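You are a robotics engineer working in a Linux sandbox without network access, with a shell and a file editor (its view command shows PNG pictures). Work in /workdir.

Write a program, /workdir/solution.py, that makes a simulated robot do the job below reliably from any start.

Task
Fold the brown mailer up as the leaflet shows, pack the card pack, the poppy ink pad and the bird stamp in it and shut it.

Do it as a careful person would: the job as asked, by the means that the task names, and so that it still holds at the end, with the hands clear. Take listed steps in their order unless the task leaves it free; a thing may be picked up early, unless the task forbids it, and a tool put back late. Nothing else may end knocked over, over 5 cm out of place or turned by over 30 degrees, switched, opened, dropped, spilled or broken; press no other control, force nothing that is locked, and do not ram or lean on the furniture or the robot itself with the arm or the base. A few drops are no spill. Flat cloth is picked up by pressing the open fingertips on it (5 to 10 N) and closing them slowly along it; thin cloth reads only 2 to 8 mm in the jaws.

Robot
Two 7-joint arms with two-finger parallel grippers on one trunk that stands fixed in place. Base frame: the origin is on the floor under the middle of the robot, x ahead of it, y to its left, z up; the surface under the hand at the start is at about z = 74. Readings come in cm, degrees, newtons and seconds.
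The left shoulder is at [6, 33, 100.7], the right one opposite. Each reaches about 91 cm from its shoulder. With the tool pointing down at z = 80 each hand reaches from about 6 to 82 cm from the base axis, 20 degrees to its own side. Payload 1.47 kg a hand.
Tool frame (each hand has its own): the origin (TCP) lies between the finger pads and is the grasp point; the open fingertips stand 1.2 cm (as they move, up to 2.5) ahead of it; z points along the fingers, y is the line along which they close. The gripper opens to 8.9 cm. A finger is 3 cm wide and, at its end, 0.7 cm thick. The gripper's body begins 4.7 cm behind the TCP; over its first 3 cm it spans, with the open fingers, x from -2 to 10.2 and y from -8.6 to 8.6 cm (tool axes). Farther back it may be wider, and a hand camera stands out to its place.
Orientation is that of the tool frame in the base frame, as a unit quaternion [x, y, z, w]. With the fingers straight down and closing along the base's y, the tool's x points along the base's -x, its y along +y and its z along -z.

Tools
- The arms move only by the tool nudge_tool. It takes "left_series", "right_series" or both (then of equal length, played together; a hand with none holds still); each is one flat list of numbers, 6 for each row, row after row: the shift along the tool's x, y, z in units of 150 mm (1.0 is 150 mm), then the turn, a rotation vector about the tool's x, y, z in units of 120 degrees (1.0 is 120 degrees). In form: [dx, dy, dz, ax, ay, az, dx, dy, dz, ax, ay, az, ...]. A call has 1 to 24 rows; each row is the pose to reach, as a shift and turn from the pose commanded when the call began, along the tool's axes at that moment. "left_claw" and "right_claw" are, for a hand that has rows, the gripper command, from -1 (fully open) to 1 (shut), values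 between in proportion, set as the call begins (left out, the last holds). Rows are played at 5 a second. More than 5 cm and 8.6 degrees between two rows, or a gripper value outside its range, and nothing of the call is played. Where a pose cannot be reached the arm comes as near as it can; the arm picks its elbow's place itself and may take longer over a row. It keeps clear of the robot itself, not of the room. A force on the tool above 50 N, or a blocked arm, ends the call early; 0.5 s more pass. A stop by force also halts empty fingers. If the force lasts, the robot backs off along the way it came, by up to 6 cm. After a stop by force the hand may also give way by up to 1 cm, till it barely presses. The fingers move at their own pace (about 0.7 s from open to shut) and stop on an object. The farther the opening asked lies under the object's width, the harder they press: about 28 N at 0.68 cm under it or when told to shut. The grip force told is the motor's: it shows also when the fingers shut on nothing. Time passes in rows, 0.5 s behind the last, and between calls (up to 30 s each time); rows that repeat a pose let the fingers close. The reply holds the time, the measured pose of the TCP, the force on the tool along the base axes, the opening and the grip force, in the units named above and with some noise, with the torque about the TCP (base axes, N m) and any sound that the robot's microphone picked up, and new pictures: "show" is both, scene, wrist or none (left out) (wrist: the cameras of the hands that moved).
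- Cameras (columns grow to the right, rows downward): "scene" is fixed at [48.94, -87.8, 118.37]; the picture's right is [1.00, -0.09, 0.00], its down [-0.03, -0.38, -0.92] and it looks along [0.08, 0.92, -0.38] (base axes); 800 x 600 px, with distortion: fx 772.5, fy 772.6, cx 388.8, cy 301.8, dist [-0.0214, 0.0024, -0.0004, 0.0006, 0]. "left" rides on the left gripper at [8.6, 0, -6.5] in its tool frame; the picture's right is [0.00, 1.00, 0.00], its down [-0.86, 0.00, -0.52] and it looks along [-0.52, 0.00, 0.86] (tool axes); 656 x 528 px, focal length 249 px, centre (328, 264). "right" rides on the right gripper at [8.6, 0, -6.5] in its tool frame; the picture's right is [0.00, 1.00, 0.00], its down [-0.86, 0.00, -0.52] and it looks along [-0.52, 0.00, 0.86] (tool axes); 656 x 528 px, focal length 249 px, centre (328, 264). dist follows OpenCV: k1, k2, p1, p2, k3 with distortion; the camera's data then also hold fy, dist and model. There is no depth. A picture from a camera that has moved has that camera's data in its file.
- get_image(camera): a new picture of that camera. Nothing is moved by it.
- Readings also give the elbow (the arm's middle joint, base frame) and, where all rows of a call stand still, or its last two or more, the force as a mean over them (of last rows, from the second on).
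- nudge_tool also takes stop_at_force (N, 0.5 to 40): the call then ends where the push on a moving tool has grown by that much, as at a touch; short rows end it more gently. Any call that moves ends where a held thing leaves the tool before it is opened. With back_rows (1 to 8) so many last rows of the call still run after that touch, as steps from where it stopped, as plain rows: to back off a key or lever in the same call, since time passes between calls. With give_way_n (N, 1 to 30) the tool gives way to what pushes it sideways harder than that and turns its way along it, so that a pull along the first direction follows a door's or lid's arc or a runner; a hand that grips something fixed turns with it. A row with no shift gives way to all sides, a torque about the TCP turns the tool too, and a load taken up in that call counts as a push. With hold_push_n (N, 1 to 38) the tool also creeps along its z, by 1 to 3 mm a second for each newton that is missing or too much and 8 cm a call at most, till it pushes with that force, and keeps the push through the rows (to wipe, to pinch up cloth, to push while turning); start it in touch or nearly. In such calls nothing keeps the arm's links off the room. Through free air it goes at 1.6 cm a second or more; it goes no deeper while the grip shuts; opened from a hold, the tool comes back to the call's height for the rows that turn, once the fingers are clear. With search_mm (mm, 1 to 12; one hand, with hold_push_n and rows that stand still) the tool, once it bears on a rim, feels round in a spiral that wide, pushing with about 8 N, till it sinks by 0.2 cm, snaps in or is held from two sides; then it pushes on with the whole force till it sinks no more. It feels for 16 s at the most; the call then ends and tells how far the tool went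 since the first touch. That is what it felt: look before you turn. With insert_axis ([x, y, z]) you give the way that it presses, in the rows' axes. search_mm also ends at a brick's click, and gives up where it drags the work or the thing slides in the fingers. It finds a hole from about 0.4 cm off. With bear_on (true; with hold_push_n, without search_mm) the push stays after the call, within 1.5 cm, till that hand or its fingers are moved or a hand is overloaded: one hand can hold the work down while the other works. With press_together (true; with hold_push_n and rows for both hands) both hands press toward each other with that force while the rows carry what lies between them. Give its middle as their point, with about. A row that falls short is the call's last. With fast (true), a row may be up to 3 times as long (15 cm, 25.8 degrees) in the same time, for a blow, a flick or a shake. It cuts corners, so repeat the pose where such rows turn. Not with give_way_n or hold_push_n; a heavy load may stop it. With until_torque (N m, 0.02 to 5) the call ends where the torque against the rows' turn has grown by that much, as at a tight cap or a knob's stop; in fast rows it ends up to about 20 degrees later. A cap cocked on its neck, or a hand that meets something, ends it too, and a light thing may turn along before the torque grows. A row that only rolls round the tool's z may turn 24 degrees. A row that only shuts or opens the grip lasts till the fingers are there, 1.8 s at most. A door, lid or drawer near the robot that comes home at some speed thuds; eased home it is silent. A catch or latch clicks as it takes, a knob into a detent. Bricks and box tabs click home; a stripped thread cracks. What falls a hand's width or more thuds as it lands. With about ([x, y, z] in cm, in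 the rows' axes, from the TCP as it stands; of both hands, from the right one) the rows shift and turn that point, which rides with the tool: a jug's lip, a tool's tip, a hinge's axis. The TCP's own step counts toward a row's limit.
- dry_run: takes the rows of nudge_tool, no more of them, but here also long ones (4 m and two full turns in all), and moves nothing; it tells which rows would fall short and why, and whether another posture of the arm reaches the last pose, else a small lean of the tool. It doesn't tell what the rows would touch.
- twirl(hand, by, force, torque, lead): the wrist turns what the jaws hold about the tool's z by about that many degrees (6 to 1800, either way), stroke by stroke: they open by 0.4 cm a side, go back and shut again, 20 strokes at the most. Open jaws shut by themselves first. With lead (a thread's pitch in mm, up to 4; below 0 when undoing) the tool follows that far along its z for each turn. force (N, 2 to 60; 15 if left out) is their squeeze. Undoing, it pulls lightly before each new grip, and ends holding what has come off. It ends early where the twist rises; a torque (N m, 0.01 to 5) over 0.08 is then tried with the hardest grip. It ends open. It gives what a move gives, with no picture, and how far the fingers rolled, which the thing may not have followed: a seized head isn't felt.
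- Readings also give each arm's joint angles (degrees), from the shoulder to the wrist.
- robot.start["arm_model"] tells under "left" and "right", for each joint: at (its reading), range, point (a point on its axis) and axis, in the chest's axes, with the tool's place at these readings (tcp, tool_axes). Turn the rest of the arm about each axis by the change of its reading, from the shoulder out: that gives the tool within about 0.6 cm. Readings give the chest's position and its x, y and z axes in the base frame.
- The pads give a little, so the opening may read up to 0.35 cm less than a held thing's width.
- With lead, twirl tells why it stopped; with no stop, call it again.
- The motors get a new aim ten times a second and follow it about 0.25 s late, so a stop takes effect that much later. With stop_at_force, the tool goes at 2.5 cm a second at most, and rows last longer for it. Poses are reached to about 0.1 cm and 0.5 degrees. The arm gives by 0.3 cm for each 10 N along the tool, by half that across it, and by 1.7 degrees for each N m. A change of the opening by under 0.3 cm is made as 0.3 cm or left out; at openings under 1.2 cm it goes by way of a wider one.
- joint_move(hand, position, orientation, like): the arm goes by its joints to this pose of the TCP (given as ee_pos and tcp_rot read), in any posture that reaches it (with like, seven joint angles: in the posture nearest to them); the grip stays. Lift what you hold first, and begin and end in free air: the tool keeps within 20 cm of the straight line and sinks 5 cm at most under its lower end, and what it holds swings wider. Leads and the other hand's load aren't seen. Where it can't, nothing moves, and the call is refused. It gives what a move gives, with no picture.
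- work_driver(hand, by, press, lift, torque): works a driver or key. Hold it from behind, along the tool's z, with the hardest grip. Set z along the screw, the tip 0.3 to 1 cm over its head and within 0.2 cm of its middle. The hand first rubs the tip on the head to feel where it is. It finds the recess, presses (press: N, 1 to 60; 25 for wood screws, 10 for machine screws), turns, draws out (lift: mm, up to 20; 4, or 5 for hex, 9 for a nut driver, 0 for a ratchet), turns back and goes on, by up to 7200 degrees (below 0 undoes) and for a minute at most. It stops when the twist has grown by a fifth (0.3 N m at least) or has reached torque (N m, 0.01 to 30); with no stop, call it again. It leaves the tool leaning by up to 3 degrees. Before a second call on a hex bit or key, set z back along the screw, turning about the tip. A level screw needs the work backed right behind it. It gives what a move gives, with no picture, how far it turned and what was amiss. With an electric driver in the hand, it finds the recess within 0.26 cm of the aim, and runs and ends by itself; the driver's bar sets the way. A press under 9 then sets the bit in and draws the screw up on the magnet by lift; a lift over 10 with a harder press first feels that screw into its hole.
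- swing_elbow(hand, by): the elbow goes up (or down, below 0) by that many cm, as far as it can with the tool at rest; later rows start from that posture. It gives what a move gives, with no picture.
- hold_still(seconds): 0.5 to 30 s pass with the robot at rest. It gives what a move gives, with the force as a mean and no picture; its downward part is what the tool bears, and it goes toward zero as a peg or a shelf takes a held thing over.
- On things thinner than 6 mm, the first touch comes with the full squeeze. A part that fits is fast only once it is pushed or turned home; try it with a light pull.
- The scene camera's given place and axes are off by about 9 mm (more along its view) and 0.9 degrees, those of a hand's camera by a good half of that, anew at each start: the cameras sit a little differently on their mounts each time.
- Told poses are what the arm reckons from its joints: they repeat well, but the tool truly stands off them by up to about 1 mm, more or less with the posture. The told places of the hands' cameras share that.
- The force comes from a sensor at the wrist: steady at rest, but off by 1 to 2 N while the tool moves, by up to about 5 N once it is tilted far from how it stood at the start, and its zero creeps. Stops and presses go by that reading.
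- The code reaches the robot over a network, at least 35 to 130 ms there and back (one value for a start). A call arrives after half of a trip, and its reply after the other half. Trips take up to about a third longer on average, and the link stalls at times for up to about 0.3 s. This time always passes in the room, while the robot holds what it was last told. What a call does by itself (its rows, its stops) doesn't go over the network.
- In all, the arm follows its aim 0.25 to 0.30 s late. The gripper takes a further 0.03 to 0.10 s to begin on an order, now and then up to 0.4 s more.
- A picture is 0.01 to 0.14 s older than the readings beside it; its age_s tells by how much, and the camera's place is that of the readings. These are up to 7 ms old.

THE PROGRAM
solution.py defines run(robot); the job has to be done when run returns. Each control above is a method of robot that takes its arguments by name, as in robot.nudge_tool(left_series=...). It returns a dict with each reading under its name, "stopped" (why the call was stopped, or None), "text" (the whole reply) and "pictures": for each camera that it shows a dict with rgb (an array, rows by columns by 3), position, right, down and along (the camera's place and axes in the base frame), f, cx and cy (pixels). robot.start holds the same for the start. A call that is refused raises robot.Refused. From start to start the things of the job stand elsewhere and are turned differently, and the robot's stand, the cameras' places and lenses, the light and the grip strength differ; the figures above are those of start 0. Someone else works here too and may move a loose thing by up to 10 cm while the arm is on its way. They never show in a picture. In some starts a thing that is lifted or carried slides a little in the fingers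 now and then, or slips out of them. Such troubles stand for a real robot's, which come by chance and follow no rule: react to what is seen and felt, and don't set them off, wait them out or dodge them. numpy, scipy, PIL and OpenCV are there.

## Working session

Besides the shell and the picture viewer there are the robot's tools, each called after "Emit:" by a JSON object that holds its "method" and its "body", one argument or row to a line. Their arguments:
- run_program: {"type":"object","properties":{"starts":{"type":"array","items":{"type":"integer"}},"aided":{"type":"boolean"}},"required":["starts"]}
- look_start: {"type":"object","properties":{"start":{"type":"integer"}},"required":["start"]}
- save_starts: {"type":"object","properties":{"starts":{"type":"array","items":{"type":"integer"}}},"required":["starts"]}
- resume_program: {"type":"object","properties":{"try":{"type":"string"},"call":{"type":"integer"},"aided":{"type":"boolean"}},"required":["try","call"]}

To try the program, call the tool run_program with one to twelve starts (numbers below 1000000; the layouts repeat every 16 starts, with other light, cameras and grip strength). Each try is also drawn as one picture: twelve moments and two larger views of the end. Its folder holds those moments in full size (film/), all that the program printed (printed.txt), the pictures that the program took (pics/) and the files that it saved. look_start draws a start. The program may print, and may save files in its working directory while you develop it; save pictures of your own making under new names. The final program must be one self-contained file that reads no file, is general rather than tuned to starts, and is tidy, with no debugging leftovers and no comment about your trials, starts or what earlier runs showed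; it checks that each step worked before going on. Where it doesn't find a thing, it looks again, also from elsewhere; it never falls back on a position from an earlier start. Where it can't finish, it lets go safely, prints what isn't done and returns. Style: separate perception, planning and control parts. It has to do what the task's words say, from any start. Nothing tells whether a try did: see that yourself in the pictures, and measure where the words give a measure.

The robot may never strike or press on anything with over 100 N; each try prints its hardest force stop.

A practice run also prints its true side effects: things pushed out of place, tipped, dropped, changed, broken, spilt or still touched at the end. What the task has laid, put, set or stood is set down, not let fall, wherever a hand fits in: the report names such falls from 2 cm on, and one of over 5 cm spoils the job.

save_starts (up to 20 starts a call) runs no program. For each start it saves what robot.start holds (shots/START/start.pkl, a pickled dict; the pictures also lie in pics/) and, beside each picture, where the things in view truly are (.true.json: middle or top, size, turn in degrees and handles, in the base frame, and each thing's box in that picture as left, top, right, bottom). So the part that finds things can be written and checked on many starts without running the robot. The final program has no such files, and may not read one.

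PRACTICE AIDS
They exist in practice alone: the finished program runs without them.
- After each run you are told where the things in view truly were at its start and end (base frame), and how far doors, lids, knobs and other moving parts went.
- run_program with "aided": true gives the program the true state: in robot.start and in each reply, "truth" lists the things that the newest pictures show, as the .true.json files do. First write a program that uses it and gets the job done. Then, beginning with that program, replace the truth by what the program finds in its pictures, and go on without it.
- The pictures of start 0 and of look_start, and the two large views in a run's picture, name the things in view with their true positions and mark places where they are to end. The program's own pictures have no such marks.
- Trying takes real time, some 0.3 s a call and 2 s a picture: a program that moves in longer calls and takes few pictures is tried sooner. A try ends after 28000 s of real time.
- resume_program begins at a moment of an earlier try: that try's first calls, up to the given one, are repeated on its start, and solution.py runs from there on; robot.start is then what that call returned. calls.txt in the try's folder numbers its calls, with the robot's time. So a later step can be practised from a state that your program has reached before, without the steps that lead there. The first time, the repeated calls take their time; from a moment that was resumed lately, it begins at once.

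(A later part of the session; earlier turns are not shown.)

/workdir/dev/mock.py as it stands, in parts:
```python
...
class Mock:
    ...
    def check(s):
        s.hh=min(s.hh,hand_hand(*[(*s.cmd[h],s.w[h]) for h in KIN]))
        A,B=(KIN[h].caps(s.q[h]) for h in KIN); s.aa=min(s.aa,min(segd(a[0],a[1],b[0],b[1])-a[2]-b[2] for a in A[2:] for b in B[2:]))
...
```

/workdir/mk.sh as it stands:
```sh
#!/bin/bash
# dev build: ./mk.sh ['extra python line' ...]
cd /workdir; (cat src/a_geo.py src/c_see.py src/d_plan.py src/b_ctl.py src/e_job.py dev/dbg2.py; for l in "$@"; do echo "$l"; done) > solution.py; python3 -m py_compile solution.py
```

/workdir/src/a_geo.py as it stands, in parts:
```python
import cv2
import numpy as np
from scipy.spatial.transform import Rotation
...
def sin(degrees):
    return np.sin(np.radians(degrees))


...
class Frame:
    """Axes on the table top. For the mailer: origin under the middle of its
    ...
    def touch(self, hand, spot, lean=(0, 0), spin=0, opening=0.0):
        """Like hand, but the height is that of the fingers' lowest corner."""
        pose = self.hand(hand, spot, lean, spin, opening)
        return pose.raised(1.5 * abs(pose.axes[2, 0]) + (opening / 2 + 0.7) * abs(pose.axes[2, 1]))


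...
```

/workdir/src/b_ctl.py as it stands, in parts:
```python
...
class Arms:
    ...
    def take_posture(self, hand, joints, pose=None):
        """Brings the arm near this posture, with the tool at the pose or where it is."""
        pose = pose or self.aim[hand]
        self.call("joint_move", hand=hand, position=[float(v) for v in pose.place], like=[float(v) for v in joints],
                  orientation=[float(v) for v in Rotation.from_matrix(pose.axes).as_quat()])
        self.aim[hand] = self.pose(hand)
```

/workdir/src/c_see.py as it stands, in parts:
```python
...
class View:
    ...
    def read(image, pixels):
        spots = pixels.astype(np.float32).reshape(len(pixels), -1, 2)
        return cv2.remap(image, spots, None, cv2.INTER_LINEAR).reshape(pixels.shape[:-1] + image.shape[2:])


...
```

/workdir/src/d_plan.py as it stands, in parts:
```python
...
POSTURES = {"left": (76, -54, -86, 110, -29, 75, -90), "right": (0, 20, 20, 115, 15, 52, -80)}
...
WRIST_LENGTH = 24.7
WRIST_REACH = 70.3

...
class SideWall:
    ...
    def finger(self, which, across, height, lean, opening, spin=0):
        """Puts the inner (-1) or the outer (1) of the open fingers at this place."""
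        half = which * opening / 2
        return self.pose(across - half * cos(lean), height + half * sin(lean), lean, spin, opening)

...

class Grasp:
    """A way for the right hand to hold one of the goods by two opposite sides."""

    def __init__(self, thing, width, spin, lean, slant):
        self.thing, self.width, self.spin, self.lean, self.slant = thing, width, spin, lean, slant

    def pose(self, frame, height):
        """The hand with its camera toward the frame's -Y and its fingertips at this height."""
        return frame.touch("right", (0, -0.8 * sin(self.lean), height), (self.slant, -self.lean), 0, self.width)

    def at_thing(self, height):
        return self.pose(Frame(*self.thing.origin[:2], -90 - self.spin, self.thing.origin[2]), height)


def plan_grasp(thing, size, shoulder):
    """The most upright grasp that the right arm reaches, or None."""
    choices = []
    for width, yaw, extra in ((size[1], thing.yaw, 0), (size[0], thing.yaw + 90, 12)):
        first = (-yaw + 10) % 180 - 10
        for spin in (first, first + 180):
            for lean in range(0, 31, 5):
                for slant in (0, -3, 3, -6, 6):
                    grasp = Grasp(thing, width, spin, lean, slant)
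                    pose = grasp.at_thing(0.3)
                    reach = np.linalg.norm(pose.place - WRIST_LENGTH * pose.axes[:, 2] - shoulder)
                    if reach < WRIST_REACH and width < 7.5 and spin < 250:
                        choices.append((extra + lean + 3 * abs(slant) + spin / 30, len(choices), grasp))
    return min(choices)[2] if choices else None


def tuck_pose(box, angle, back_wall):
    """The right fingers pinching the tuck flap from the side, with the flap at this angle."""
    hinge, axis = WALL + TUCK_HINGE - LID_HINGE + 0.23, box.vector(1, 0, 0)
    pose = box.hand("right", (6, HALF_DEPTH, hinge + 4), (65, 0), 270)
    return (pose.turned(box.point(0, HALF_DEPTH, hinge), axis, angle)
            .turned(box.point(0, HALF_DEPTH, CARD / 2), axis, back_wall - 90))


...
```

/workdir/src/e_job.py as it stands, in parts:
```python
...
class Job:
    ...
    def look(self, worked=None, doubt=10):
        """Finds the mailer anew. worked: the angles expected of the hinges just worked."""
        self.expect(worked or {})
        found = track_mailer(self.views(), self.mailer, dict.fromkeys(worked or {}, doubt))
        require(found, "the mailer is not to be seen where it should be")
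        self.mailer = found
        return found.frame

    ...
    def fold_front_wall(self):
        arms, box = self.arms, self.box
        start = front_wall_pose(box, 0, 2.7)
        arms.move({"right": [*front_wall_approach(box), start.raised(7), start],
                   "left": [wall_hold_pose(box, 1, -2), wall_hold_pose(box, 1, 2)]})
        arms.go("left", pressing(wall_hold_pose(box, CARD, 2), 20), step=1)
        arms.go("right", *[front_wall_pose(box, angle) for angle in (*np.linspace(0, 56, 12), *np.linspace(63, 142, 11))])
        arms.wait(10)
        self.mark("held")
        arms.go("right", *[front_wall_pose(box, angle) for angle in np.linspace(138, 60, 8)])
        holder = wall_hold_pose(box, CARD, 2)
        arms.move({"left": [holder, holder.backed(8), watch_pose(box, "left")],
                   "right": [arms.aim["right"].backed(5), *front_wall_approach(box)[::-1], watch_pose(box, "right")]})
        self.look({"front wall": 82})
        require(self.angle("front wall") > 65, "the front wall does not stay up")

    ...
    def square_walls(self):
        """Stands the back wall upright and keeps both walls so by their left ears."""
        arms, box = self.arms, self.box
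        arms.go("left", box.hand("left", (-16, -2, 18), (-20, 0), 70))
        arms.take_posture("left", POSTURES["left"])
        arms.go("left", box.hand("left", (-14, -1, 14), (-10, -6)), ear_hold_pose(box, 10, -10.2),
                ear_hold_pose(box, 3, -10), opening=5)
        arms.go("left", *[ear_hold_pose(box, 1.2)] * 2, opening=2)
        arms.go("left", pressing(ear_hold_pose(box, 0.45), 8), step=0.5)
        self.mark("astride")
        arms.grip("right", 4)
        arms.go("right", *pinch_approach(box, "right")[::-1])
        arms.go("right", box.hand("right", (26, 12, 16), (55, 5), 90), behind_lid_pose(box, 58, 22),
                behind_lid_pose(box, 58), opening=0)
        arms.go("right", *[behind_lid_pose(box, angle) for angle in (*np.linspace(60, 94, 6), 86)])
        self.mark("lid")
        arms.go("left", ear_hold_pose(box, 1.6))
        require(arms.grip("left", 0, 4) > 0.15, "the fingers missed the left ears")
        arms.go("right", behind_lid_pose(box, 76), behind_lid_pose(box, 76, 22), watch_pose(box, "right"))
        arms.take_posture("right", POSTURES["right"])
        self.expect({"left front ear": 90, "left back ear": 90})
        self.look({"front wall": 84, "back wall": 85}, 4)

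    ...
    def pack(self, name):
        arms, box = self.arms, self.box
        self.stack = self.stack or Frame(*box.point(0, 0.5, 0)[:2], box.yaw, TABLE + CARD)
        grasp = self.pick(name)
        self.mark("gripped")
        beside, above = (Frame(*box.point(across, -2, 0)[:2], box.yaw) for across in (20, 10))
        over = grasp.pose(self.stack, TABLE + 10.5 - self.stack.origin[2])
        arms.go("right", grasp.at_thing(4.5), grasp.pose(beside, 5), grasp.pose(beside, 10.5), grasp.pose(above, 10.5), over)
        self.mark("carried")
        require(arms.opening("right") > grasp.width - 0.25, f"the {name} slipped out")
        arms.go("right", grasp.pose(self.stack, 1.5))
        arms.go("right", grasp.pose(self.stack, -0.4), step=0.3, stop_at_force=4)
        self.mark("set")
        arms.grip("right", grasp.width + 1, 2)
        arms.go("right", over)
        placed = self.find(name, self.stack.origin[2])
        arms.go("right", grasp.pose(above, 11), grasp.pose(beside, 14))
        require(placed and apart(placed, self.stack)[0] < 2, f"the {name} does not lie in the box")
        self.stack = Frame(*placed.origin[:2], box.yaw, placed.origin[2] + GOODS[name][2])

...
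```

```bash
cd /workdir && python3 - <<'P'
s=open('src/d_plan.py').read()
a=s.index('class Grasp:'); b=s.index('def tuck_pose')
s=s[:a]+'''class Grasp:
    """A way for the right hand to hold one of the goods by two opposite sides. The
    wrist leans toward the camera's side and slants toward one finger."""

    def __init__(self, thing, width, spin, lean, slant):
        self.thing, self.width, self.spin, self.lean, self.slant = thing, width, spin, lean, slant

    def taking(self, height):
        frame = Frame(*self.thing.origin[:2], -90 - self.spin, self.thing.origin[2])
        return frame.touch("right", (0, -0.8 * sin(self.lean), height), (self.slant, -self.lean), 0, self.width)

    def carrying(self, frame, height):
        """Holds the thing level, with the camera toward the frame's -Y."""
        lean = max(self.lean, 0)
        return frame.touch("right", (0, -0.8 * sin(lean), height), (0, -lean), 0, self.width)


def plan_grasp(thing, size, shoulder):
    """The most upright grasp that the right arm reaches, or None."""
    ahead, aside, _ = thing.origin - shoulder
    least_spin = 18 - np.degrees(np.arctan2(aside, ahead))
    choices = []
    for width, yaw, extra in ((size[1], thing.yaw, 0), (size[0], thing.yaw + 90, 12)):
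        first = (-yaw - least_spin) % 180 + least_spin
        for spin, lean, slant in product((first, first + 180), range(-10, 26, 5), range(-9, 10, 3)):
            grasp = Grasp(thing, width, spin, lean, slant)
            pose = grasp.taking(0.3)
            spare = WRIST_REACH - np.linalg.norm(pose.place - WRIST_LENGTH * pose.axes[:, 2] - shoulder)
            if spare > 0 and width < 7.5 and -45 < spin < 300:
                cost = extra + max(lean, -2 * lean) + 2 * abs(slant) + spin / 30 + 10 * max(0, 1.5 - spare)
                choices.append((cost, grasp))
    return min(choices, key=lambda choice: choice[0])[1] if choices else None


'''+s[b:]
s=s.replace("WRIST_REACH = 70.3","WRIST_REACH = 71.3")
open('src/d_plan.py','w').write(s)
s=open('src/e_job.py').read()
s=s.replace('at_thing','taking').replace('grasp.pose(','grasp.carrying(')
s=s.replace('''        self.look({"front wall": 82})
''','''        arms.take_posture("right", POSTURES["right"])
        self.look({"front wall": 82})
''')
open('src/e_job.py','w').write(s)
s=open('src/a_geo.py').read()
s=s.replace("import cv2\n","from itertools import product\n\nimport cv2\n",1)
open('src/a_geo.py','w').write(s)
P
./mk.sh; (for i in 0 2 3 4 5 8 9 10; do echo "== $i"; python3 dev/mock2.py $i 39.2 q 2>&1 | cut -c1-170; done > /tmp/m1.txt &  for i in 11 12 13 14 15 1 6 7; do e=39.2; [ $i = 1 -o $i = 6 ] && e=44.2; echo "== $i"; python3 dev/mock2.py $i $e q 2>&1 | cut -c1-170; done > /tmp/m2.txt; wait); cat /tmp/m1.txt /tmp/m2.txt | tr '\n' ' '
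```

```text
== 0 == 2 == 3 == 4 == 5 == 8 == 9 == 10 == 11 == 12 == 13 == 14 == 15 == 1 == 6 == 7 
```

Emit:
{"method": "run_program", "body": {
  "starts": [0,1,7,9,13,15],
  "aided": true
}}

```text
start 0: the program ran to its end; ended at 563 s after 319 calls; force stops 0; side effects: none; picture: runs/042_start0/film.png
truly, at the start (base frame, cm): brown mailer middle [54.5, 7.8, 74.1], turned -60.0 degrees; card pack middle [64.2, -32.7, 75.2], turned -140.0 degrees; brown mailer inside top [54.9, 8.0, 74.3], turned -60.0 degrees; poppy ink pad middle [58.8, -25.5, 75.2], turned -147.0 degrees; bird stamp middle [53.8, -18.6, 75.3], turned -137.0 degrees; brown mailer front wall middle [46.1, 2.9, 74.1], turned to 0.0 degrees (shut 90.0, open 0.0); brown mailer left front ear middle [40.0, 13.5, 74.1], turned to -0.0 degrees (shut 90.0, open 0.0); brown mailer left outer wall middle [47.7, 19.4, 74.1], turned to 0.0 degrees (shut 90.0, open 0.0); brown mailer left wall top middle [45.6, 22.9, 74.1], turned to 0.0 degrees (shut 90.0, open 0.0); brown mailer right front ear middle [52.4, -7.7, 74.1], turned to -0.0 degrees (shut 90.0, open 0.0); brown mailer back wall middle [63.0, 12.8, 74.1], turned to -0.0 degrees (shut 90.0, open 0.0); brown mailer left inner wall middle [43.7, 26.3, 74.1], turned to 0.0 degrees (shut 90.0, open 0.0); brown mailer left back ear middle [56.6, 23.3, 74.1], turned to 0.0 degrees (shut 90.0, open 0.0); brown mailer right outer wall middle [61.3, -3.8, 74.1], turned to 0.0 degrees (shut 90.0, open 0.0); brown mailer right wall top middle [63.4, -7.3, 74.1], turned to 0.0 degrees (shut 90.0, open 0.0); brown mailer right back ear middle [69.1, 2.1, 74.1], turned to 0.0 degrees (shut 90.0, open 0.0)
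truly, at the end (base frame, cm): brown mailer left wall top middle [49.5, 24.4, 81.5], turned to 85.6 degrees (shut 90.0, open 0.0); brown mailer right wall top middle [50.0, 5.4, 81.5], turned to 81.1 degrees (shut 90.0, open 0.0); brown mailer left outer wall middle [49.5, 24.7, 77.8], turned to 89.6 degrees (shut 90.0, open 0.0); brown mailer right outer wall middle [50.0, 5.0, 77.8], turned to 89.7 degrees (shut 90.0, open 0.0); brown mailer left lid wing middle [49.4, 23.4, 79.0], turned to 94.2 degrees (shut 90.0, open 0.0); brown mailer right lid wing middle [49.9, 6.2, 79.0], turned to 89.9 degrees (shut 90.0, open 0.0); brown mailer right inner wall middle [50.0, 5.8, 78.0], turned to 98.3 degrees (shut 90.0, open 0.0); order tray middle [59.0, -25.9, 74.6], turned -143.0 degrees; brown mailer lid middle [49.8, 14.9, 81.7], turned to 86.5 degrees (shut 90.0, open 0.0); brown mailer tuck flap middle [43.8, 14.7, 78.6], turned to 93.0 degrees (shut 90.0, open 0.0); brown mailer front wall middle [43.5, 14.7, 77.8], turned to 89.3 degrees (shut 90.0, open 0.0); brown mailer back wall middle [55.8, 15.0, 77.8], turned to 91.0 degrees (shut 90.0, open 0.0); yellow t-shirt middle [77.9, 71.2, 77.8], its own corners (two of the hem, then the upper outer ends) [[72.2, 71.6, 74.5], [76.0, 71.0, 74.5], [80.4, 61.6, 74.5], [73.2, 79.1, 74.5]], the middle of its top edge [87.4, 70.5, 74.5], 20% lying open
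truly, parts that move: brown mailer front wall turns from 90 (shut) to 0 (open) degrees: 0 at the start, -4.9 to 139.2 on the way, 89.3 at the end; brown mailer left front ear turns from 90 (shut) to 0 (open) degrees: -0 at the start, -6.7 to 147.8 on the way, 89.6 at the end; brown mailer left outer wall turns from 90 (shut) to 0 (open) degrees: 0 at the start, 0 to 90.4 on the way, 89.6 at the end; brown mailer left wall top turns from 90 (shut) to 0 (open) degrees: 0 at the start, 0 to 94 on the way, 85.6 at the end; brown mailer right front ear turns from 90 (shut) to 0 (open) degrees: -0 at the start, -6.7 to 147.3 on the way, 89.6 at the end; brown mailer back wall turns from 90 (shut) to 0 (open) degrees: -0 at the start, -1.2 to 118.3 on the way, 91 at the end; brown mailer left inner wall turns from 90 (shut) to 0 (open) degrees: 0 at the start, 0 to 106 on the way, 93.8 at the end; brown mailer left back ear turns from 90 (shut) to 0 (open) degrees: 0 at the start, -7.8 to 137.8 on the way, 89.6 at the end

start 1: the program ran to its end; ended at 405 s after 251 calls; force stops 0; side effects: none; picture: runs/042_start1/film.png
truly, at the start (base frame, cm): brown mailer middle [57.9, 19.8, 74.1], turned -87.0 degrees; card pack middle [71.3, -19.5, 75.2], turned -63.0 degrees; brown mailer inside top [58.3, 19.8, 74.3], turned -87.0 degrees; poppy ink pad middle [63.0, -23.2, 75.2], turned -70.0 degrees; bird stamp middle [55.3, -26.7, 75.3], turned -60.0 degrees; brown mailer front wall middle [48.1, 19.2, 74.1], turned to 0.0 degrees (shut 90.0, open 0.0); brown mailer right front ear middle [48.9, 7.0, 74.1], turned to -0.0 degrees (shut 90.0, open 0.0); brown mailer left front ear middle [47.5, 31.5, 74.1], turned to -0.0 degrees (shut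 90.0, open 0.0); brown mailer right outer wall middle [58.7, 6.3, 74.1], turned to 0.0 degrees (shut 90.0, open 0.0); order tray middle [63.5, -23.0, 74.6], turned -66.0 degrees; brown mailer right wall top middle [58.9, 2.3, 74.1], turned to 0.0 degrees (shut 90.0, open 0.0); brown mailer left outer wall middle [57.1, 33.3, 74.1], turned to 0.0 degrees (shut 90.0, open 0.0); brown mailer right inner wall middle [59.1, -1.6, 74.1], turned to 0.0 degrees (shut 90.0, open 0.0); brown mailer left wall top middle [56.9, 37.2, 74.1], turned to 0.0 degrees (shut 90.0, open 0.0); brown mailer back wall middle [67.7, 20.3, 74.1], turned to -0.0 degrees (shut 90.0, open 0.0); brown mailer right back ear middle [68.2, 8.1, 74.1], turned to 0.0 degrees (shut 90.0, open 0.0)
truly, at the end (base frame, cm): brown mailer middle [80.7, -37.2, 74.1], turned 126.0 degrees; card pack middle [63.2, -5.7, 74.8], turned -90.0 degrees; poppy ink pad middle [63.2, -5.8, 76.4], turned -90.0 degrees; bird stamp middle [63.1, -5.8, 78.1], turned -90.0 degrees; brown mailer right wall top middle [71.8, -24.9, 79.5], turned to 35.2 degrees (shut 90.0, open 0.0); order tray middle [63.5, -23.0, 74.6], turned -66.0 degrees; brown mailer right inner wall middle [73.6, -27.4, 81.6], turned to 72.5 degrees (shut 90.0, open 0.0); brown mailer right outer wall middle [73.4, -27.1, 76.7], turned to 43.6 degrees (shut 90.0, open 0.0); brown mailer right front ear middle [78.1, -26.9, 78.0], turned to 83.9 degrees (shut 90.0, open 0.0); brown mailer right back ear middle [70.5, -31.5, 78.3], turned to 67.7 degrees (shut 90.0, open 0.0); brown mailer right lid wing middle [65.8, -33.9, 86.8], turned to 8.8 degrees (shut 90.0, open 0.0); order mailer leaflet middle [107.5, 23.4, 87.3], turned -92.0 degrees
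truly, parts that move: brown mailer front wall turns from 90 (shut) to 0 (open) degrees: 0 at the start, -5 to 138.4 on the way, 81.9 at the end; brown mailer right front ear turns from 90 (shut) to 0 (open) degrees: -0 at the start, -5.4 to 147.6 on the way, 83.9 at the end; brown mailer left front ear turns from 90 (shut) to 0 (open) degrees: -0 at the start, -5.4 to 146.4 on the way, 82.6 at the end; brown mailer right outer wall turns from 90 (shut) to 0 (open) degrees: 0 at the start, 0 to 90.4 on the way, 43.6 at the end; brown mailer right wall top turns from 90 (shut) to 0 (open) degrees: 0 at the start, 0 to 69.2 on the way, 35.2 at the end; brown mailer left outer wall turns from 90 (shut) to 0 (open) degrees: 0 at the start, 0 to 90.3 on the way, 47.8 at the end; brown mailer right inner wall turns from 90 (shut) to 0 (open) degrees: 0 at the start, 0 to 122.4 on the way, 72.5 at the end; brown mailer left wall top turns from 90 (shut) to 0 (open) degrees: 0 at the start, 0 to 70.2 on the way, 38.1 at the end

start 7: the program ran to its end; ended at 344 s after 234 calls; force stops 1, the hardest at 55 N; side effects: order box front is still touched; picture: runs/042_start7/film.png
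truly, at the start (base frame, cm): brown mailer middle [56.9, 24.1, 74.1], turned -62.0 degrees; card pack middle [55.0, -13.2, 75.2], turned 25.0 degrees; brown mailer inside top [57.3, 24.3, 74.3], turned -62.0 degrees; poppy ink pad middle [58.3, -21.5, 75.2], turned 18.0 degrees; bird stamp middle [61.5, -29.4, 75.3], turned 28.0 degrees; order tray middle [58.2, -21.1, 74.6], turned 22.0 degrees; brown mailer front wall middle [48.3, 19.6, 74.1], turned to 0.0 degrees (shut 90.0, open 0.0); brown mailer left front ear middle [42.7, 30.5, 74.1], turned to -0.0 degrees (shut 90.0, open 0.0); brown mailer right front ear middle [54.0, 8.8, 74.1], turned to -0.0 degrees (shut 90.0, open 0.0); brown mailer left outer wall middle [50.7, 36.1, 74.1], turned to 0.0 degrees (shut 90.0, open 0.0); brown mailer right outer wall middle [63.2, 12.2, 74.1], turned to 0.0 degrees (shut 90.0, open 0.0); brown mailer left wall top middle [48.8, 39.6, 74.1], turned to 0.0 degrees (shut 90.0, open 0.0); brown mailer right inner wall middle [66.8, 5.2, 74.1], turned to 0.0 degrees (shut 90.0, open 0.0); brown mailer right wall top middle [65.0, 8.6, 74.1], turned to 0.0 degrees (shut 90.0, open 0.0); brown mailer back wall middle [65.6, 28.7, 74.1], turned to -0.0 degrees (shut 90.0, open 0.0); brown mailer left inner wall middle [47.0, 43.1, 74.1], turned to 0.0 degrees (shut 90.0, open 0.0)
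truly, at the end (base frame, cm): card pack middle [55.3, -12.9, 75.2], turned 25.0 degrees; bird stamp middle [66.1, -28.3, 75.3], turned 22.0 degrees; brown mailer right inner wall middle [59.3, -12.3, 82.0], turned to 69.5 degrees (shut 90.0, open 0.0); brown mailer right wall top middle [61.3, -9.2, 81.6], turned to 33.1 degrees (shut 90.0, open 0.0); brown mailer right lid wing middle [53.6, -11.7, 76.5], turned to 4.3 degrees (shut 90.0, open 0.0); brown mailer right front ear middle [63.9, -13.8, 85.1], turned to 87.9 degrees (shut 90.0, open 0.0); brown mailer right outer wall middle [64.4, -11.6, 81.5], turned to 53.3 degrees (shut 90.0, open 0.0); order tray middle [58.3, -21.0, 74.6], turned 22.0 degrees; brown mailer lid middle [52.7, -23.1, 77.2], turned to -1.2 degrees (shut 90.0, open 0.0); brown mailer front wall middle [63.2, -23.1, 88.6], turned to 91.1 degrees (shut 90.0, open 0.0); brown mailer tuck flap middle [43.4, -22.3, 77.8], turned to -0.0 degrees (shut 90.0, open 0.0); brown mailer left inner wall middle [61.8, -32.6, 83.3], turned to 97.7 degrees (shut 90.0, open 0.0); brown mailer left outer wall middle [61.8, -33.3, 83.3], turned to 89.7 degrees (shut 90.0, open 0.0); brown mailer left lid wing middle [51.7, -34.5, 78.1], turned to -0.4 degrees (shut 90.0, open 0.0)
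truly, parts that move: brown mailer front wall turns from 90 (shut) to 0 (open) degrees: 0 at the start, -5.2 to 139.2 on the way, 91.1 at the end; brown mailer left front ear turns from 90 (shut) to 0 (open) degrees: -0 at the start, -6.5 to 146.2 on the way, 89.5 at the end; brown mailer right front ear turns from 90 (shut) to 0 (open) degrees: -0 at the start, -6.5 to 150.5 on the way, 87.9 at the end; brown mailer left outer wall turns from 90 (shut) to 0 (open) degrees: 0 at the start, 0 to 90.6 on the way, 89.7 at the end; brown mailer right outer wall turns from 90 (shut) to 0 (open) degrees: 0 at the start, 0 to 90.7 on the way, 53.3 at the end; brown mailer left wall top turns from 90 (shut) to 0 (open) degrees: 0 at the start, 0 to 87.2 on the way, 81.7 at the end; brown mailer right inner wall turns from 90 (shut) to 0 (open) degrees: 0 at the start, 0 to 116.2 on the way, 69.5 at the end; brown mailer right wall top turns from 90 (shut) to 0 (open) degrees: 0 at the start, 0 to 77.1 on the way, 33.1 at the end

start 9: the program ran to its end; ended at 534 s after 318 calls; force stops 0; side effects: none; picture: runs/042_start9/film.png
truly, at the start (base frame, cm): brown mailer middle [52.7, 21.3, 74.1], turned -100.0 degrees; card pack middle [66.3, -16.9, 75.2], turned 72.0 degrees; brown mailer inside top [53.1, 21.2, 74.3], turned -100.0 degrees; poppy ink pad middle [74.8, -20.1, 75.2], turned 65.0 degrees; bird stamp middle [82.7, -23.1, 75.3], turned 75.0 degrees; brown mailer front wall middle [43.0, 23.0, 74.1], turned to 0.0 degrees (shut 90.0, open 0.0); brown mailer right front ear middle [41.0, 10.9, 74.1], turned to -0.0 degrees (shut 90.0, open 0.0); brown mailer right outer wall middle [50.3, 8.0, 74.1], turned to 0.0 degrees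 (shut 90.0, open 0.0); brown mailer left front ear middle [45.2, 35.0, 74.1], turned to -0.0 degrees (shut 90.0, open 0.0); brown mailer right wall top middle [49.7, 4.1, 74.1], turned to 0.0 degrees (shut 90.0, open 0.0); brown mailer right inner wall middle [49.0, 0.2, 74.1], turned to 0.0 degrees (shut 90.0, open 0.0); brown mailer left outer wall middle [55.0, 34.6, 74.1], turned to 0.0 degrees (shut 90.0, open 0.0); brown mailer back wall middle [62.3, 19.6, 74.1], turned to -0.0 degrees (shut 90.0, open 0.0); brown mailer right back ear middle [60.1, 7.5, 74.1], turned to 0.0 degrees (shut 90.0, open 0.0); brown mailer left wall top middle [55.7, 38.5, 74.1], turned to 0.0 degrees (shut 90.0, open 0.0); brown mailer left back ear middle [64.3, 31.7, 74.1], turned to 0.0 degrees (shut 90.0, open 0.0)
truly, at the end (base frame, cm): brown mailer left wall top middle [49.6, 24.6, 81.5], turned to 86.0 degrees (shut 90.0, open 0.0); brown mailer right wall top middle [49.7, 5.6, 81.5], turned to 80.5 degrees (shut 90.0, open 0.0); brown mailer left outer wall middle [49.6, 25.0, 77.8], turned to 89.6 degrees (shut 90.0, open 0.0); brown mailer right outer wall middle [49.7, 5.3, 77.8], turned to 89.7 degrees (shut 90.0, open 0.0); brown mailer left front ear middle [46.2, 24.6, 77.7], turned to 89.6 degrees (shut 90.0, open 0.0); brown mailer left inner wall middle [49.6, 24.3, 77.9], turned to 93.4 degrees (shut 90.0, open 0.0); brown mailer right lid wing middle [49.7, 6.5, 78.6], turned to 90.7 degrees (shut 90.0, open 0.0); brown mailer right inner wall middle [49.7, 6.0, 78.0], turned to 98.8 degrees (shut 90.0, open 0.0); brown mailer left lid wing middle [49.7, 23.6, 78.6], turned to 94.3 degrees (shut 90.0, open 0.0); brown mailer lid middle [49.7, 15.1, 81.4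], turned to 89.7 degrees (shut 90.0, open 0.0); brown mailer tuck flap middle [43.8, 15.1, 78.0], turned to 90.0 degrees (shut 90.0, open 0.0); brown mailer front wall middle [43.5, 15.1, 77.8], turned to 89.3 degrees (shut 90.0, open 0.0); brown mailer back wall middle [55.7, 15.2, 77.8], turned to 91.0 degrees (shut 90.0, open 0.0); order tray middle [74.3, -19.9, 74.6], turned 69.0 degrees; plywood shirt bin middle [78.0, 70.5, 76.5], turned -90.0 degrees
truly, parts that move: brown mailer front wall turns from 90 (shut) to 0 (open) degrees: 0 at the start, -4.8 to 139.5 on the way, 89.3 at the end; brown mailer right front ear turns from 90 (shut) to 0 (open) degrees: -0 at the start, -6.7 to 147.6 on the way, 89.6 at the end; brown mailer right outer wall turns from 90 (shut) to 0 (open) degrees: 0 at the start, 0 to 90.5 on the way, 89.7 at the end; brown mailer left front ear turns from 90 (shut) to 0 (open) degrees: -0 at the start, -6.7 to 146 on the way, 89.6 at the end; brown mailer right wall top turns from 90 (shut) to 0 (open) degrees: 0 at the start, 0 to 87.9 on the way, 80.5 at the end; brown mailer right inner wall turns from 90 (shut) to 0 (open) degrees: 0 at the start, 0 to 111 on the way, 98.8 at the end; brown mailer left outer wall turns from 90 (shut) to 0 (open) degrees: 0 at the start, 0 to 90.5 on the way, 89.6 at the end; brown mailer back wall turns from 90 (shut) to 0 (open) degrees: -0 at the start, -1.1 to 91 on the way, 91 at the end

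start 13: the program ran to its end; ended at 382 s after 245 calls; force stops 0; side effects: order box on the floor; picture: runs/042_start13/film.png
truly, at the start (base frame, cm): brown mailer middle [56.3, 26.2, 74.1], turned -107.0 degrees; card pack middle [78.4, -11.2, 75.2], turned -94.0 degrees; brown mailer inside top [56.7, 26.1, 74.3], turned -107.0 degrees; poppy ink pad middle [69.5, -10.1, 75.2], turned -101.0 degrees; bird stamp middle [61.0, -9.1, 75.3], turned -91.0 degrees; brown mailer left outer wall middle [60.3, 39.2, 74.1], turned to 0.0 degrees (shut 90.0, open 0.0); brown mailer back wall middle [65.7, 23.4, 74.1], turned to -0.0 degrees (shut 90.0, open 0.0); brown mailer left back ear middle [69.2, 35.2, 74.1], turned to 0.0 degrees (shut 90.0, open 0.0); brown mailer front wall middle [47.0, 29.1, 74.1], turned to 0.0 degrees (shut 90.0, open 0.0); brown mailer left wall top middle [61.4, 43.0, 74.1], turned to 0.0 degrees (shut 90.0, open 0.0); brown mailer left front ear middle [50.7, 40.8, 74.1], turned to -0.0 degrees (shut 90.0, open 0.0); brown mailer left inner wall middle [62.6, 46.7, 74.1], turned to 0.0 degrees (shut 90.0, open 0.0); brown mailer right outer wall middle [52.4, 13.3, 74.1], turned to 0.0 degrees (shut 90.0, open 0.0); brown mailer right back ear middle [62.0, 11.7, 74.1], turned to 0.0 degrees (shut 90.0, open 0.0); brown mailer lid middle [74.9, 20.6, 74.1], turned to -0.0 degrees (shut 90.0, open 0.0); brown mailer left lid wing middle [78.3, 31.5, 74.1], turned to 0.0 degrees (shut 90.0, open 0.0)
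truly, at the end (base frame, cm): brown mailer middle [25.0, 28.5, 0.1], turned -61.0 degrees; card pack middle [50.7, 14.9, 74.8], turned -180.0 degrees; brown mailer inside top [25.3, 28.6, 0.3], turned -61.0 degrees; poppy ink pad middle [50.8, 14.9, 76.4], turned -1.0 degrees; bird stamp middle [50.9, 14.9, 78.1], turned -1.0 degrees; order tray middle [70.0, -10.2, 74.6], turned -97.0 degrees
truly, parts that move: brown mailer left outer wall turns from 90 (shut) to 0 (open) degrees: 0 at the start, 0 to 90.3 on the way, 89.6 at the end; brown mailer back wall turns from 90 (shut) to 0 (open) degrees: -0 at the start, -1.2 to 116.6 on the way, 84.9 at the end; brown mailer left back ear turns from 90 (shut) to 0 (open) degrees: 0 at the start, -8.2 to 136.8 on the way, 89.5 at the end; brown mailer front wall turns from 90 (shut) to 0 (open) degrees: 0 at the start, -4.7 to 140 on the way, 85.1 at the end; brown mailer left wall top turns from 90 (shut) to 0 (open) degrees: 0 at the start, 0 to 94.5 on the way, 88.2 at the end; brown mailer left front ear turns from 90 (shut) to 0 (open) degrees: -0 at the start, -7.6 to 146.3 on the way, 89.5 at the end; brown mailer left inner wall turns from 90 (shut) to 0 (open) degrees: 0 at the start, 0 to 104.9 on the way, 91.2 at the end; brown mailer right outer wall turns from 90 (shut) to 0 (open) degrees: 0 at the start, 0 to 90.3 on the way, 89.6 at the end

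start 15: the program ran to its end; ended at 512 s after 307 calls; force stops 0; side effects: none; picture: runs/042_start15/film.png
truly, at the start (base frame, cm): brown mailer middle [53.7, 23.5, 74.1], turned -89.0 degrees; card pack middle [70.5, -16.4, 75.2], turned -80.0 degrees; brown mailer inside top [54.1, 23.5, 74.3], turned -89.0 degrees; poppy ink pad middle [61.6, -17.6, 75.2], turned -87.0 degrees; bird stamp middle [53.2, -18.7, 75.3], turned -77.0 degrees; brown mailer front wall middle [44.0, 23.3, 74.1], turned to 0.0 degrees (shut 90.0, open 0.0); brown mailer left front ear middle [43.9, 35.6, 74.1], turned to -0.0 degrees (shut 90.0, open 0.0); brown mailer left outer wall middle [53.5, 37.0, 74.1], turned to 0.0 degrees (shut 90.0, open 0.0); brown mailer right front ear middle [44.2, 11.1, 74.1], turned to -0.0 degrees (shut 90.0, open 0.0); brown mailer left wall top middle [53.5, 40.9, 74.1], turned to 0.0 degrees (shut 90.0, open 0.0); brown mailer right outer wall middle [53.9, 10.0, 74.1], turned to 0.0 degrees (shut 90.0, open 0.0); brown mailer back wall middle [63.5, 23.6, 74.1], turned to -0.0 degrees (shut 90.0, open 0.0); order tray middle [62.1, -17.5, 74.6], turned -83.0 degrees; brown mailer left inner wall middle [53.4, 44.9, 74.1], turned to 0.0 degrees (shut 90.0, open 0.0); brown mailer left back ear middle [63.2, 35.9, 74.1], turned to 0.0 degrees (shut 90.0, open 0.0); brown mailer right inner wall middle [54.0, 2.1, 74.1], turned to 0.0 degrees (shut 90.0, open 0.0)
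truly, at the end (base frame, cm): poppy ink pad middle [50.8, 15.2, 76.7], turned 0.0 degrees; brown mailer left wall top middle [49.7, 24.7, 81.5], turned to 84.3 degrees (shut 90.0, open 0.0); brown mailer right wall top middle [49.9, 5.7, 81.5], turned to 80.7 degrees (shut 90.0, open 0.0); brown mailer left outer wall middle [49.7, 25.0, 77.8], turned to 89.7 degrees (shut 90.0, open 0.0); brown mailer right outer wall middle [50.0, 5.3, 77.8], turned to 89.7 degrees (shut 90.0, open 0.0); brown mailer right lid wing middle [49.9, 6.5, 78.9], turned to 89.7 degrees (shut 90.0, open 0.0); brown mailer left lid wing middle [49.7, 23.6, 79.0], turned to 95.3 degrees (shut 90.0, open 0.0); brown mailer left inner wall middle [49.7, 24.3, 77.9], turned to 95.2 degrees (shut 90.0, open 0.0); brown mailer right inner wall middle [49.9, 6.0, 78.0], turned to 98.6 degrees (shut 90.0, open 0.0); order tray middle [62.1, -17.5, 74.6], turned -83.0 degrees; brown mailer lid middle [49.9, 15.2, 81.7], turned to 86.8 degrees (shut 90.0, open 0.0); brown mailer tuck flap middle [43.9, 15.1, 78.6], turned to 92.8 degrees (shut 90.0, open 0.0); brown mailer front wall middle [43.6, 15.1, 77.8], turned to 89.3 degrees (shut 90.0, open 0.0); brown mailer back wall middle [55.9, 15.2, 77.8], turned to 91.0 degrees (shut 90.0, open 0.0); yellow t-shirt middle [77.9, 71.2, 77.8], its own corners (two of the hem, then the upper outer ends) [[72.2, 71.6, 74.5], [76.0, 71.0, 74.5], [80.4, 61.6, 74.5], [73.2, 79.1, 74.5]], the middle of its top edge [87.4, 70.5, 74.5], 20% lying open; plywood shirt bin middle [78.0, 70.5, 76.5], turned -90.0 degrees
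truly, parts that move: brown mailer front wall turns from 90 (shut) to 0 (open) degrees: 0 at the start, -5.1 to 138.6 on the way, 89.3 at the end; brown mailer left front ear turns from 90 (shut) to 0 (open) degrees: -0 at the start, -5.7 to 146.8 on the way, 89.6 at the end; brown mailer left outer wall turns from 90 (shut) to 0 (open) degrees: 0 at the start, 0 to 90.3 on the way, 89.7 at the end; brown mailer right front ear turns from 90 (shut) to 0 (open) degrees: -0 at the start, -5.7 to 148.7 on the way, 89.6 at the end; brown mailer left wall top turns from 90 (shut) to 0 (open) degrees: 0 at the start, 0 to 91.8 on the way, 84.3 at the end; brown mailer right outer wall turns from 90 (shut) to 0 (open) degrees: 0 at the start, -0.1 to 90.4 on the way, 89.7 at the end; brown mailer back wall turns from 90 (shut) to 0 (open) degrees: -0 at the start, -1.3 to 118.6 on the way, 91 at the end; brown mailer left inner wall turns from 90 (shut) to 0 (open) degrees: 0 at the start, 0 to 107.5 on the way, 95.2 at the end
```

```bash
cd /workdir
cut -c1-215 runs/042_start9/log.txt
```

```text
1:look5 e(-0.0,-0.1,0) a0.99  #22 t28 |l[-12.2 0.3 9.7] F[0 0 -0] |r[12.2 -0.2 9.7] F[0 0 -0] | c=(52.7,21.3,-100,0) pack=(66.3,-16.9,75.2,72,0) pad=(74.8,-20.1,75.2,65,0) stamp=(82.7,-23.1,75.3,75,0)
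1:look6 e(-0.0,-0.0,-0) a1.00  #30 t36 |l[-11.7 -0.4 9.7] F[0 0 -0] |r[12.5 0.1 9.6] F[-0 0 -0] | c=(47.0,25.9,-91,0)
2:seesaw #32 t41 |l[-0.1 -11.2 -1.2] F[-0 0 3] w8.93 | F=-5 c=(46.1,25.9,-91,26)
2:look7 e(-0.1,0.0,-1) a0.89  #39 t49 |l[-0.9 -0.7 0.3] F[-4 -5 27] w8.93 |r[11.0 19.5 4.2] F[2 -1 -2] | F=1 B=18 lid=6 rw=22 c=(46.8,26.0,-90,0)
2:first #40 t54 |l[-0.9 -0.7 0.3] F[-3 -4 26] w8.93 |r[9.6 16.5 10.6] F[2 1 1] | B=52 lid=3 rw=13
2:before hold #42 t59 |l[-14.0 -0.8 2.2] F[-0 -0 -0] w5.95 |r[9.4 19.1 10.6] F[1 0 0] | B=43 rw=9 c=(44.8,27.2,-94,0)
2:look8 e(-0.1,-0.0,0) a0.89  #46 t61 |l[-14.2 -0.8 1.5] F[3 -6 33] w6.2 |r[9.5 19.1 10.6] F[1 -0 0] | 
2:held #48 t76 |l[-14.2 -0.7 1.5] F[3 -5 33] w6.2 |r[9.5 -4.3 10.4] F[1 0 1] | rbe=-2 lbe=-6 lid=7 rw=12
2:look9 e(-0.1,-0.1,0) a0.98  #53 t82 |l[-14.2 -0.7 1.5] F[3 -5 33] w6.25 | B=77 lbe=-1 lid=1 rw=9
3:held #58 t105 |l[-15.0 2.2 1.4] F[3 -4 30] w6.2 |r[-4.5 -3.3 3.0] F[1 -5 3] | F=140 rfe=-7 lfe=-7 c=(44.8,27.5,-94,0) <row 3 (left hand): held thing left tool; commanded p>
3:look10 e(-0.1,-0.1,-0) a0.99  #65 t116 | F=83 rfe=-1 lfe=-1 c=(44.8,27.5,-93,0) <row 4 (left hand): held thing left tool; commanded p>
4:look11 e(0.0,0.1,0) a0.96  #72 t124 |l[-4.4 -6.1 3.8] F[1 -2 6] w0.28 | F=90 B=74 c=(44.8,27.7,-93,0)
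4:ear #75 t133 |l[-4.3 -6.2 3.8] F[0 -1 6] w0.33 |r[6.2 2.9 2.8] F[1 -1 1] | rbe=137
4:ear #79 t142 |l[-4.3 -6.2 3.7] F[-1 -1 6] w0.28 |r[6.2 -3.0 2.8] F[1 0 -0] | rfe=148 B=72 rbe=78 c=(45.0,27.9,-93,0)
4:look12 e(-0.0,0.0,0) a0.98  #84 t147 |l[-4.3 -6.1 3.7] F[-1 -1 6] w0.28 | rfe=84
4:look13 e(-0.1,0.0,0) a1.00  #89 t152 | F=83
4:look14 e(-0.1,-0.1,-0) a0.99  #96 t160 |r[4.4 -6.2 3.8] F[0 -1 7] w0.28 | F=90 B=70 c=(45.1,27.7,-93,0)
4:ear #99 t169 |l[-6.3 2.9 2.8] F[-0 -1 -0] |r[4.2 -6.2 3.7] F[2 0 5] w0.28 | lbe=136 c=(45.1,27.5,-93,0)
4:ear #103 t179 |l[-6.1 -2.8 2.8] F[-1 1 -0] |r[4.3 -6.1 3.6] F[1 -1 3] w0.33 | lfe=146 lbe=77
4:look15 e(-0.1,-0.2,-0) a1.00  #108 t184 |r[4.3 -6.2 3.6] F[2 -1 4] w0.28 | lfe=83
5:astride #113 t193 |l[-9.4 -0.1 0.3] F[-1 -2 6] w2.0 |r[4.3 -6.2 3.6] F[1 0 0] w0.28 | lbe=82
5:lid #117 t204 |l[-9.4 -0.1 0.3] F[-0 -2 6] w2.0 |r[9.4 8.2 14.6] F[1 -0 0] | F=83 B=85
5:look16 e(-0.1,-0.0,-0) a0.93  #124 t210 |l[-9.6 -0.2 1.6] F[-0 0 -0] w0.33 | lfe=90 lbe=90
6:tipped #125 t213 |l[-9.6 -0.1 3.8] F[-0 0 -1] w0.33 | c=(45.1,27.8,-93,8)
6:look17 e(0.1,0.0,-0) a0.82 ro-9 #131 t219 |l[-9.5 -0.1 1.6] F[-1 -0 -1] w0.33 |r[10.7 -0.2 9.5] F[1 0 -0] | rfe=89 ro=89 rt=4 ri=3 rbe=89 c=(44.9,27.6,-94,0)
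6:screwed #133 t221 |l[-9.5 -0.2 1.5] F[-1 -1 2] w0.33 |r[10.7 -0.3 9.5] F[1 -0 -0] | 
6:creased #134 t224 |l[-9.4 -0.2 1.5] F[-3 -0 2] w0.33 |r[7.3 -0.3 7.4] F[2 0 8] | rfe=92 lfe=92 rt=85 ri=17 rbe=93 c=(44.8,27.8,-95,0)
6:rolled #137 t230 |l[-9.5 -0.2 1.5] F[-1 -1 2] w0.33 |r[7.3 -0.6 3.8] F[-0 0 2] w6.05 | rfe=90 lfe=90 ri=36 rbe=90 c=(44.9,27.6,-94,0)
6:closed #141 t235 |l[-9.4 -0.2 1.4] F[-1 -0 0] w0.33 |r[9.6 -0.6 1.7] F[1 -1 5] w0.93 | rt=69 ri=111
7:look18 e(0.0,0.0,0) a0.72 rt+8 ri-8 #147 t242 |r[9.6 -0.6 1.6] F[0 0 4] w0.93 | lfe=83 lbe=77
7:tipped #148 t245 |r[9.7 -0.6 1.7] F[1 -2 6] w0.93 | c=(44.9,27.6,-94,10)
7:look19 e(-0.2,-0.1,0) a0.68  #154 t251 |l[-10.7 -0.6 9.6] F[-1 0 -0] |r[9.5 -0.7 1.6] F[1 -2 5] w0.93 | lfe=89 rt=71 ri=109 lo=89 lt=4 lbe=89 li=3 c=(45.0,27.6,-94,0)
7:creased #155 t254 |l[-7.3 -0.5 7.1] F[-2 -0 8] |r[9.5 -0.6 1.6] F[2 -0 5] w0.93 | lfe=92 lt=90 lbe=92 li=17
7:rolled #158 t260 |l[-7.2 -0.5 3.9] F[0 -0 1] w6.05 |r[9.6 -0.6 1.6] F[1 -0 5] w0.93 | lfe=90 lbe=90 li=30
7:closed #162 t264 |l[-9.6 -0.6 1.8] F[0 0 4] w0.93 |r[9.5 -0.7 1.6] F[2 -1 5] w0.93 | F=85 lt=74 li=106
7:pressed #166 t271 |l[-9.4 -0.4 7.7] F[-0 -5 19] |r[9.5 -0.6 1.5] F[-1 0 3] w0.93 | lt=86 li=94 <heard: click, click>
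8:look20 e(-0.1,-0.0,0) a0.73  #170 t276 |r[9.5 -0.6 1.5] F[1 -1 5] w0.93 | 
8:look21 e(-0.0,-0.1,0) a0.96  #175 t280 |r[9.6 -0.6 1.5] F[-0 -1 4] w0.93 | c=(49.7,15.1,-90,0)
8:pressed #179 t287 |r[9.2 -0.4 7.7] F[2 -3 14] | rt=81 ri=99 <heard: click, click>
8:look22 e(-0.0,-0.0,-0) a1.00  #183 t291 | 
9:find23 e(0.2,0.1,0) #186 t296 | 
9:find24 e(-0.0,0.1,0) #189 t300 | 
9:gripped #192 t306 | 
9:carried #193 t311 |r[0.1 0.5 10.4] F[-0 -0 -0] w5.53 | pack=(50.0,14.9,84.9,-180,0)
9:set #195 t314 |r[0.1 0.5 0.6] F[0 0 0] w5.53 | pack=(50.0,14.9,75.1,-180,0) <row 7 (right hand): force on tool changed by as much as >
9:find25 LOST #199 t318 |r[-0.0 0.4 10.7] F[0 -0 -0] w6.53 | 
10:find26 e(-0.1,-0.0,0) #203 t325 | 
10:find27 e(0.0,0.2,0) #206 t328 | 
10:gripped #209 t334 | 
10:carried #210 t340 |r[0.2 0.3 10.4] F[-0 0 -1] w4.6 | pad=(50.0,14.9,84.0,180,0)
10:set #212 t342 |r[0.1 0.4 3.1] F[0 -0 -0] w4.6 | pad=(50.1,14.9,76.7,180,0) <row 3 (right hand): force on tool changed by as much as >
10:find28 e(0.1,-0.2,0) #216 t345 |r[0.1 0.3 10.6] F[-0 -0 -1] w5.6 | 
11:find29 LOST #220 t354 | 
11:find30 e(0.1,-0.1,0) #223 t360 | 
11:find31 e(0.1,-0.1,-1) #231 t370 | stamp=(73.4,-22.2,75.3,75,0)
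11:find32 e(-0.1,-0.0,0) #234 t374 | 
11:gripped #237 t380 | 
11:carried #238 t385 |r[0.1 0.6 10.7] F[0 0 -0] w4.2 | stamp=(50.3,14.9,85.2,180,0)
11:set #240 t388 |r[-0.0 0.5 3.9] F[-0 -0 0] w4.2 | stamp=(50.2,15.0,78.4,180,0) <row 7 (right hand): force on tool changed by as much as >
11:find33 e(0.4,-0.2,-88) #244 t391 |r[0.2 0.4 10.6] F[0 -0 -0] w5.2 | 
12:look34 e(-0.1,-0.1,-0) a1.00  #249 t398 | 
12:look35 e(-0.0,-0.1,-0) a0.98  #266 t437 |l[-4.3 -6.2 3.8] F[1 -0 6] w0.33 | F=90 tk=75 pack=(50.2,15.0,75.1,180,0) pad=(50.4,15.0,76.7,179,0) stamp=(50.6,15.1,78.4,179,0)
13:wing #269 t452 |l[-4.4 -6.2 3.8] F[-0 0 6] w0.33 |r[4.6 4.4 13.0] F[0 -1 0] | lid=-5 rw=154 c=(49.9,15.3,-89,0) pack=(50.2,15.2,75.1,-179,0) pad=(50.5,15.1,76.7,-180,0) stamp=(50.6,15.3,78.4,180,0)
13:look36 e(-0.1,-0.1,0) a0.91 rw-3 #274 t456 |l[-4.3 -6.2 3.8] F[-0 -0 7] w0.33 | B=87 lid=-1 rw=91 c=(49.8,15.3,-90,0) pack=(50.2,15.2,75.1,-180,0) pad=(50.5,15.1,76.7,180,0)
13:look37 e(-0.1,-0.1,0) a0.96  #279 t462 | 
13:wing #285 t482 |l[-4.7 4.4 13.0] F[-1 -1 0] |r[4.3 -6.1 3.8] F[2 -1 6] w0.33 | lw=159 lid=-4 c=(49.9,15.1,-90,0) pack=(50.3,14.9,75.1,180,0) pad=(50.7,14.9,76.7,179,0) stamp=(50.8,15.0,78.4,179,0)
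13:look38 e(0.0,-0.1,0) a0.95  #290 t487 |r[4.4 -6.1 3.8] F[0 -1 4] w0.28 | B=89 lw=94 lid=-1 c=(49.7,15.2,-90,0) pack=(50.1,15.0,75.1,-180,0) pad=(50.5,15.0,76.7,180,0) stamp=(50.6,15.1,78.4,180,0)
14:look39 e(-0.0,-0.1,0) a0.97  #295 t493 | 
14:steer #302 t509 |l[-0.0 -2.1 14.4] F[-1 1 3] w7.05 |r[10.2 -1.9 7.2] F[1 -1 7] | lid=36 tk=78
14:steer #303 t510 |l[-0.0 -2.2 12.6] F[-2 1 2] w7.05 |r[10.2 -1.9 7.2] F[0 -1 6] | lid=41 tk=96
14:steer #304 t512 |l[0.1 -2.1 11.0] F[-1 -0 2] w7.05 |r[10.2 -1.9 7.2] F[1 -1 6] | lid=46 tk=108
14:steer #305 t513 |l[-0.0 -2.0 10.2] F[-1 0 3] w7.08 |r[10.2 -1.9 7.2] F[1 -1 6] | lid=49 tk=112
14:steer #306 t514 |l[0.1 -1.8 9.7] F[0 -0 4] w7.12 |r[10.2 -1.9 7.2] F[1 -1 7] | lid=52
14:steer #307 t515 |l[0.0 -2.1 9.4] F[-0 -0 4] w7.12 |r[10.2 -1.9 7.2] F[1 -1 6] | lid=60 tk=107
14:steer #309 t517 |l[-0.1 -2.6 8.9] F[-1 2 3] w7.05 |r[10.2 -1.9 7.2] F[0 -2 8] | lid=71 tk=104 <row 1 (left hand): held thing left tool; commanded p>
14:steer #310 t518 |l[0.0 -2.9 8.5] F[-0 2 4] w7.08 |r[10.2 -1.9 7.2] F[-0 -2 8] | lid=82 tk=97
14:pressed #311 t519 |l[0.0 -2.7 7.8] F[-1 2 7] w7.12 |r[10.2 -1.9 7.2] F[0 -2 8] | lid=91 tk=88
14:look40 e(-0.1,-0.1,0) a0.98 lid-8 #318 t534 | tk=90
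14:DONE #318 t534 | 
```

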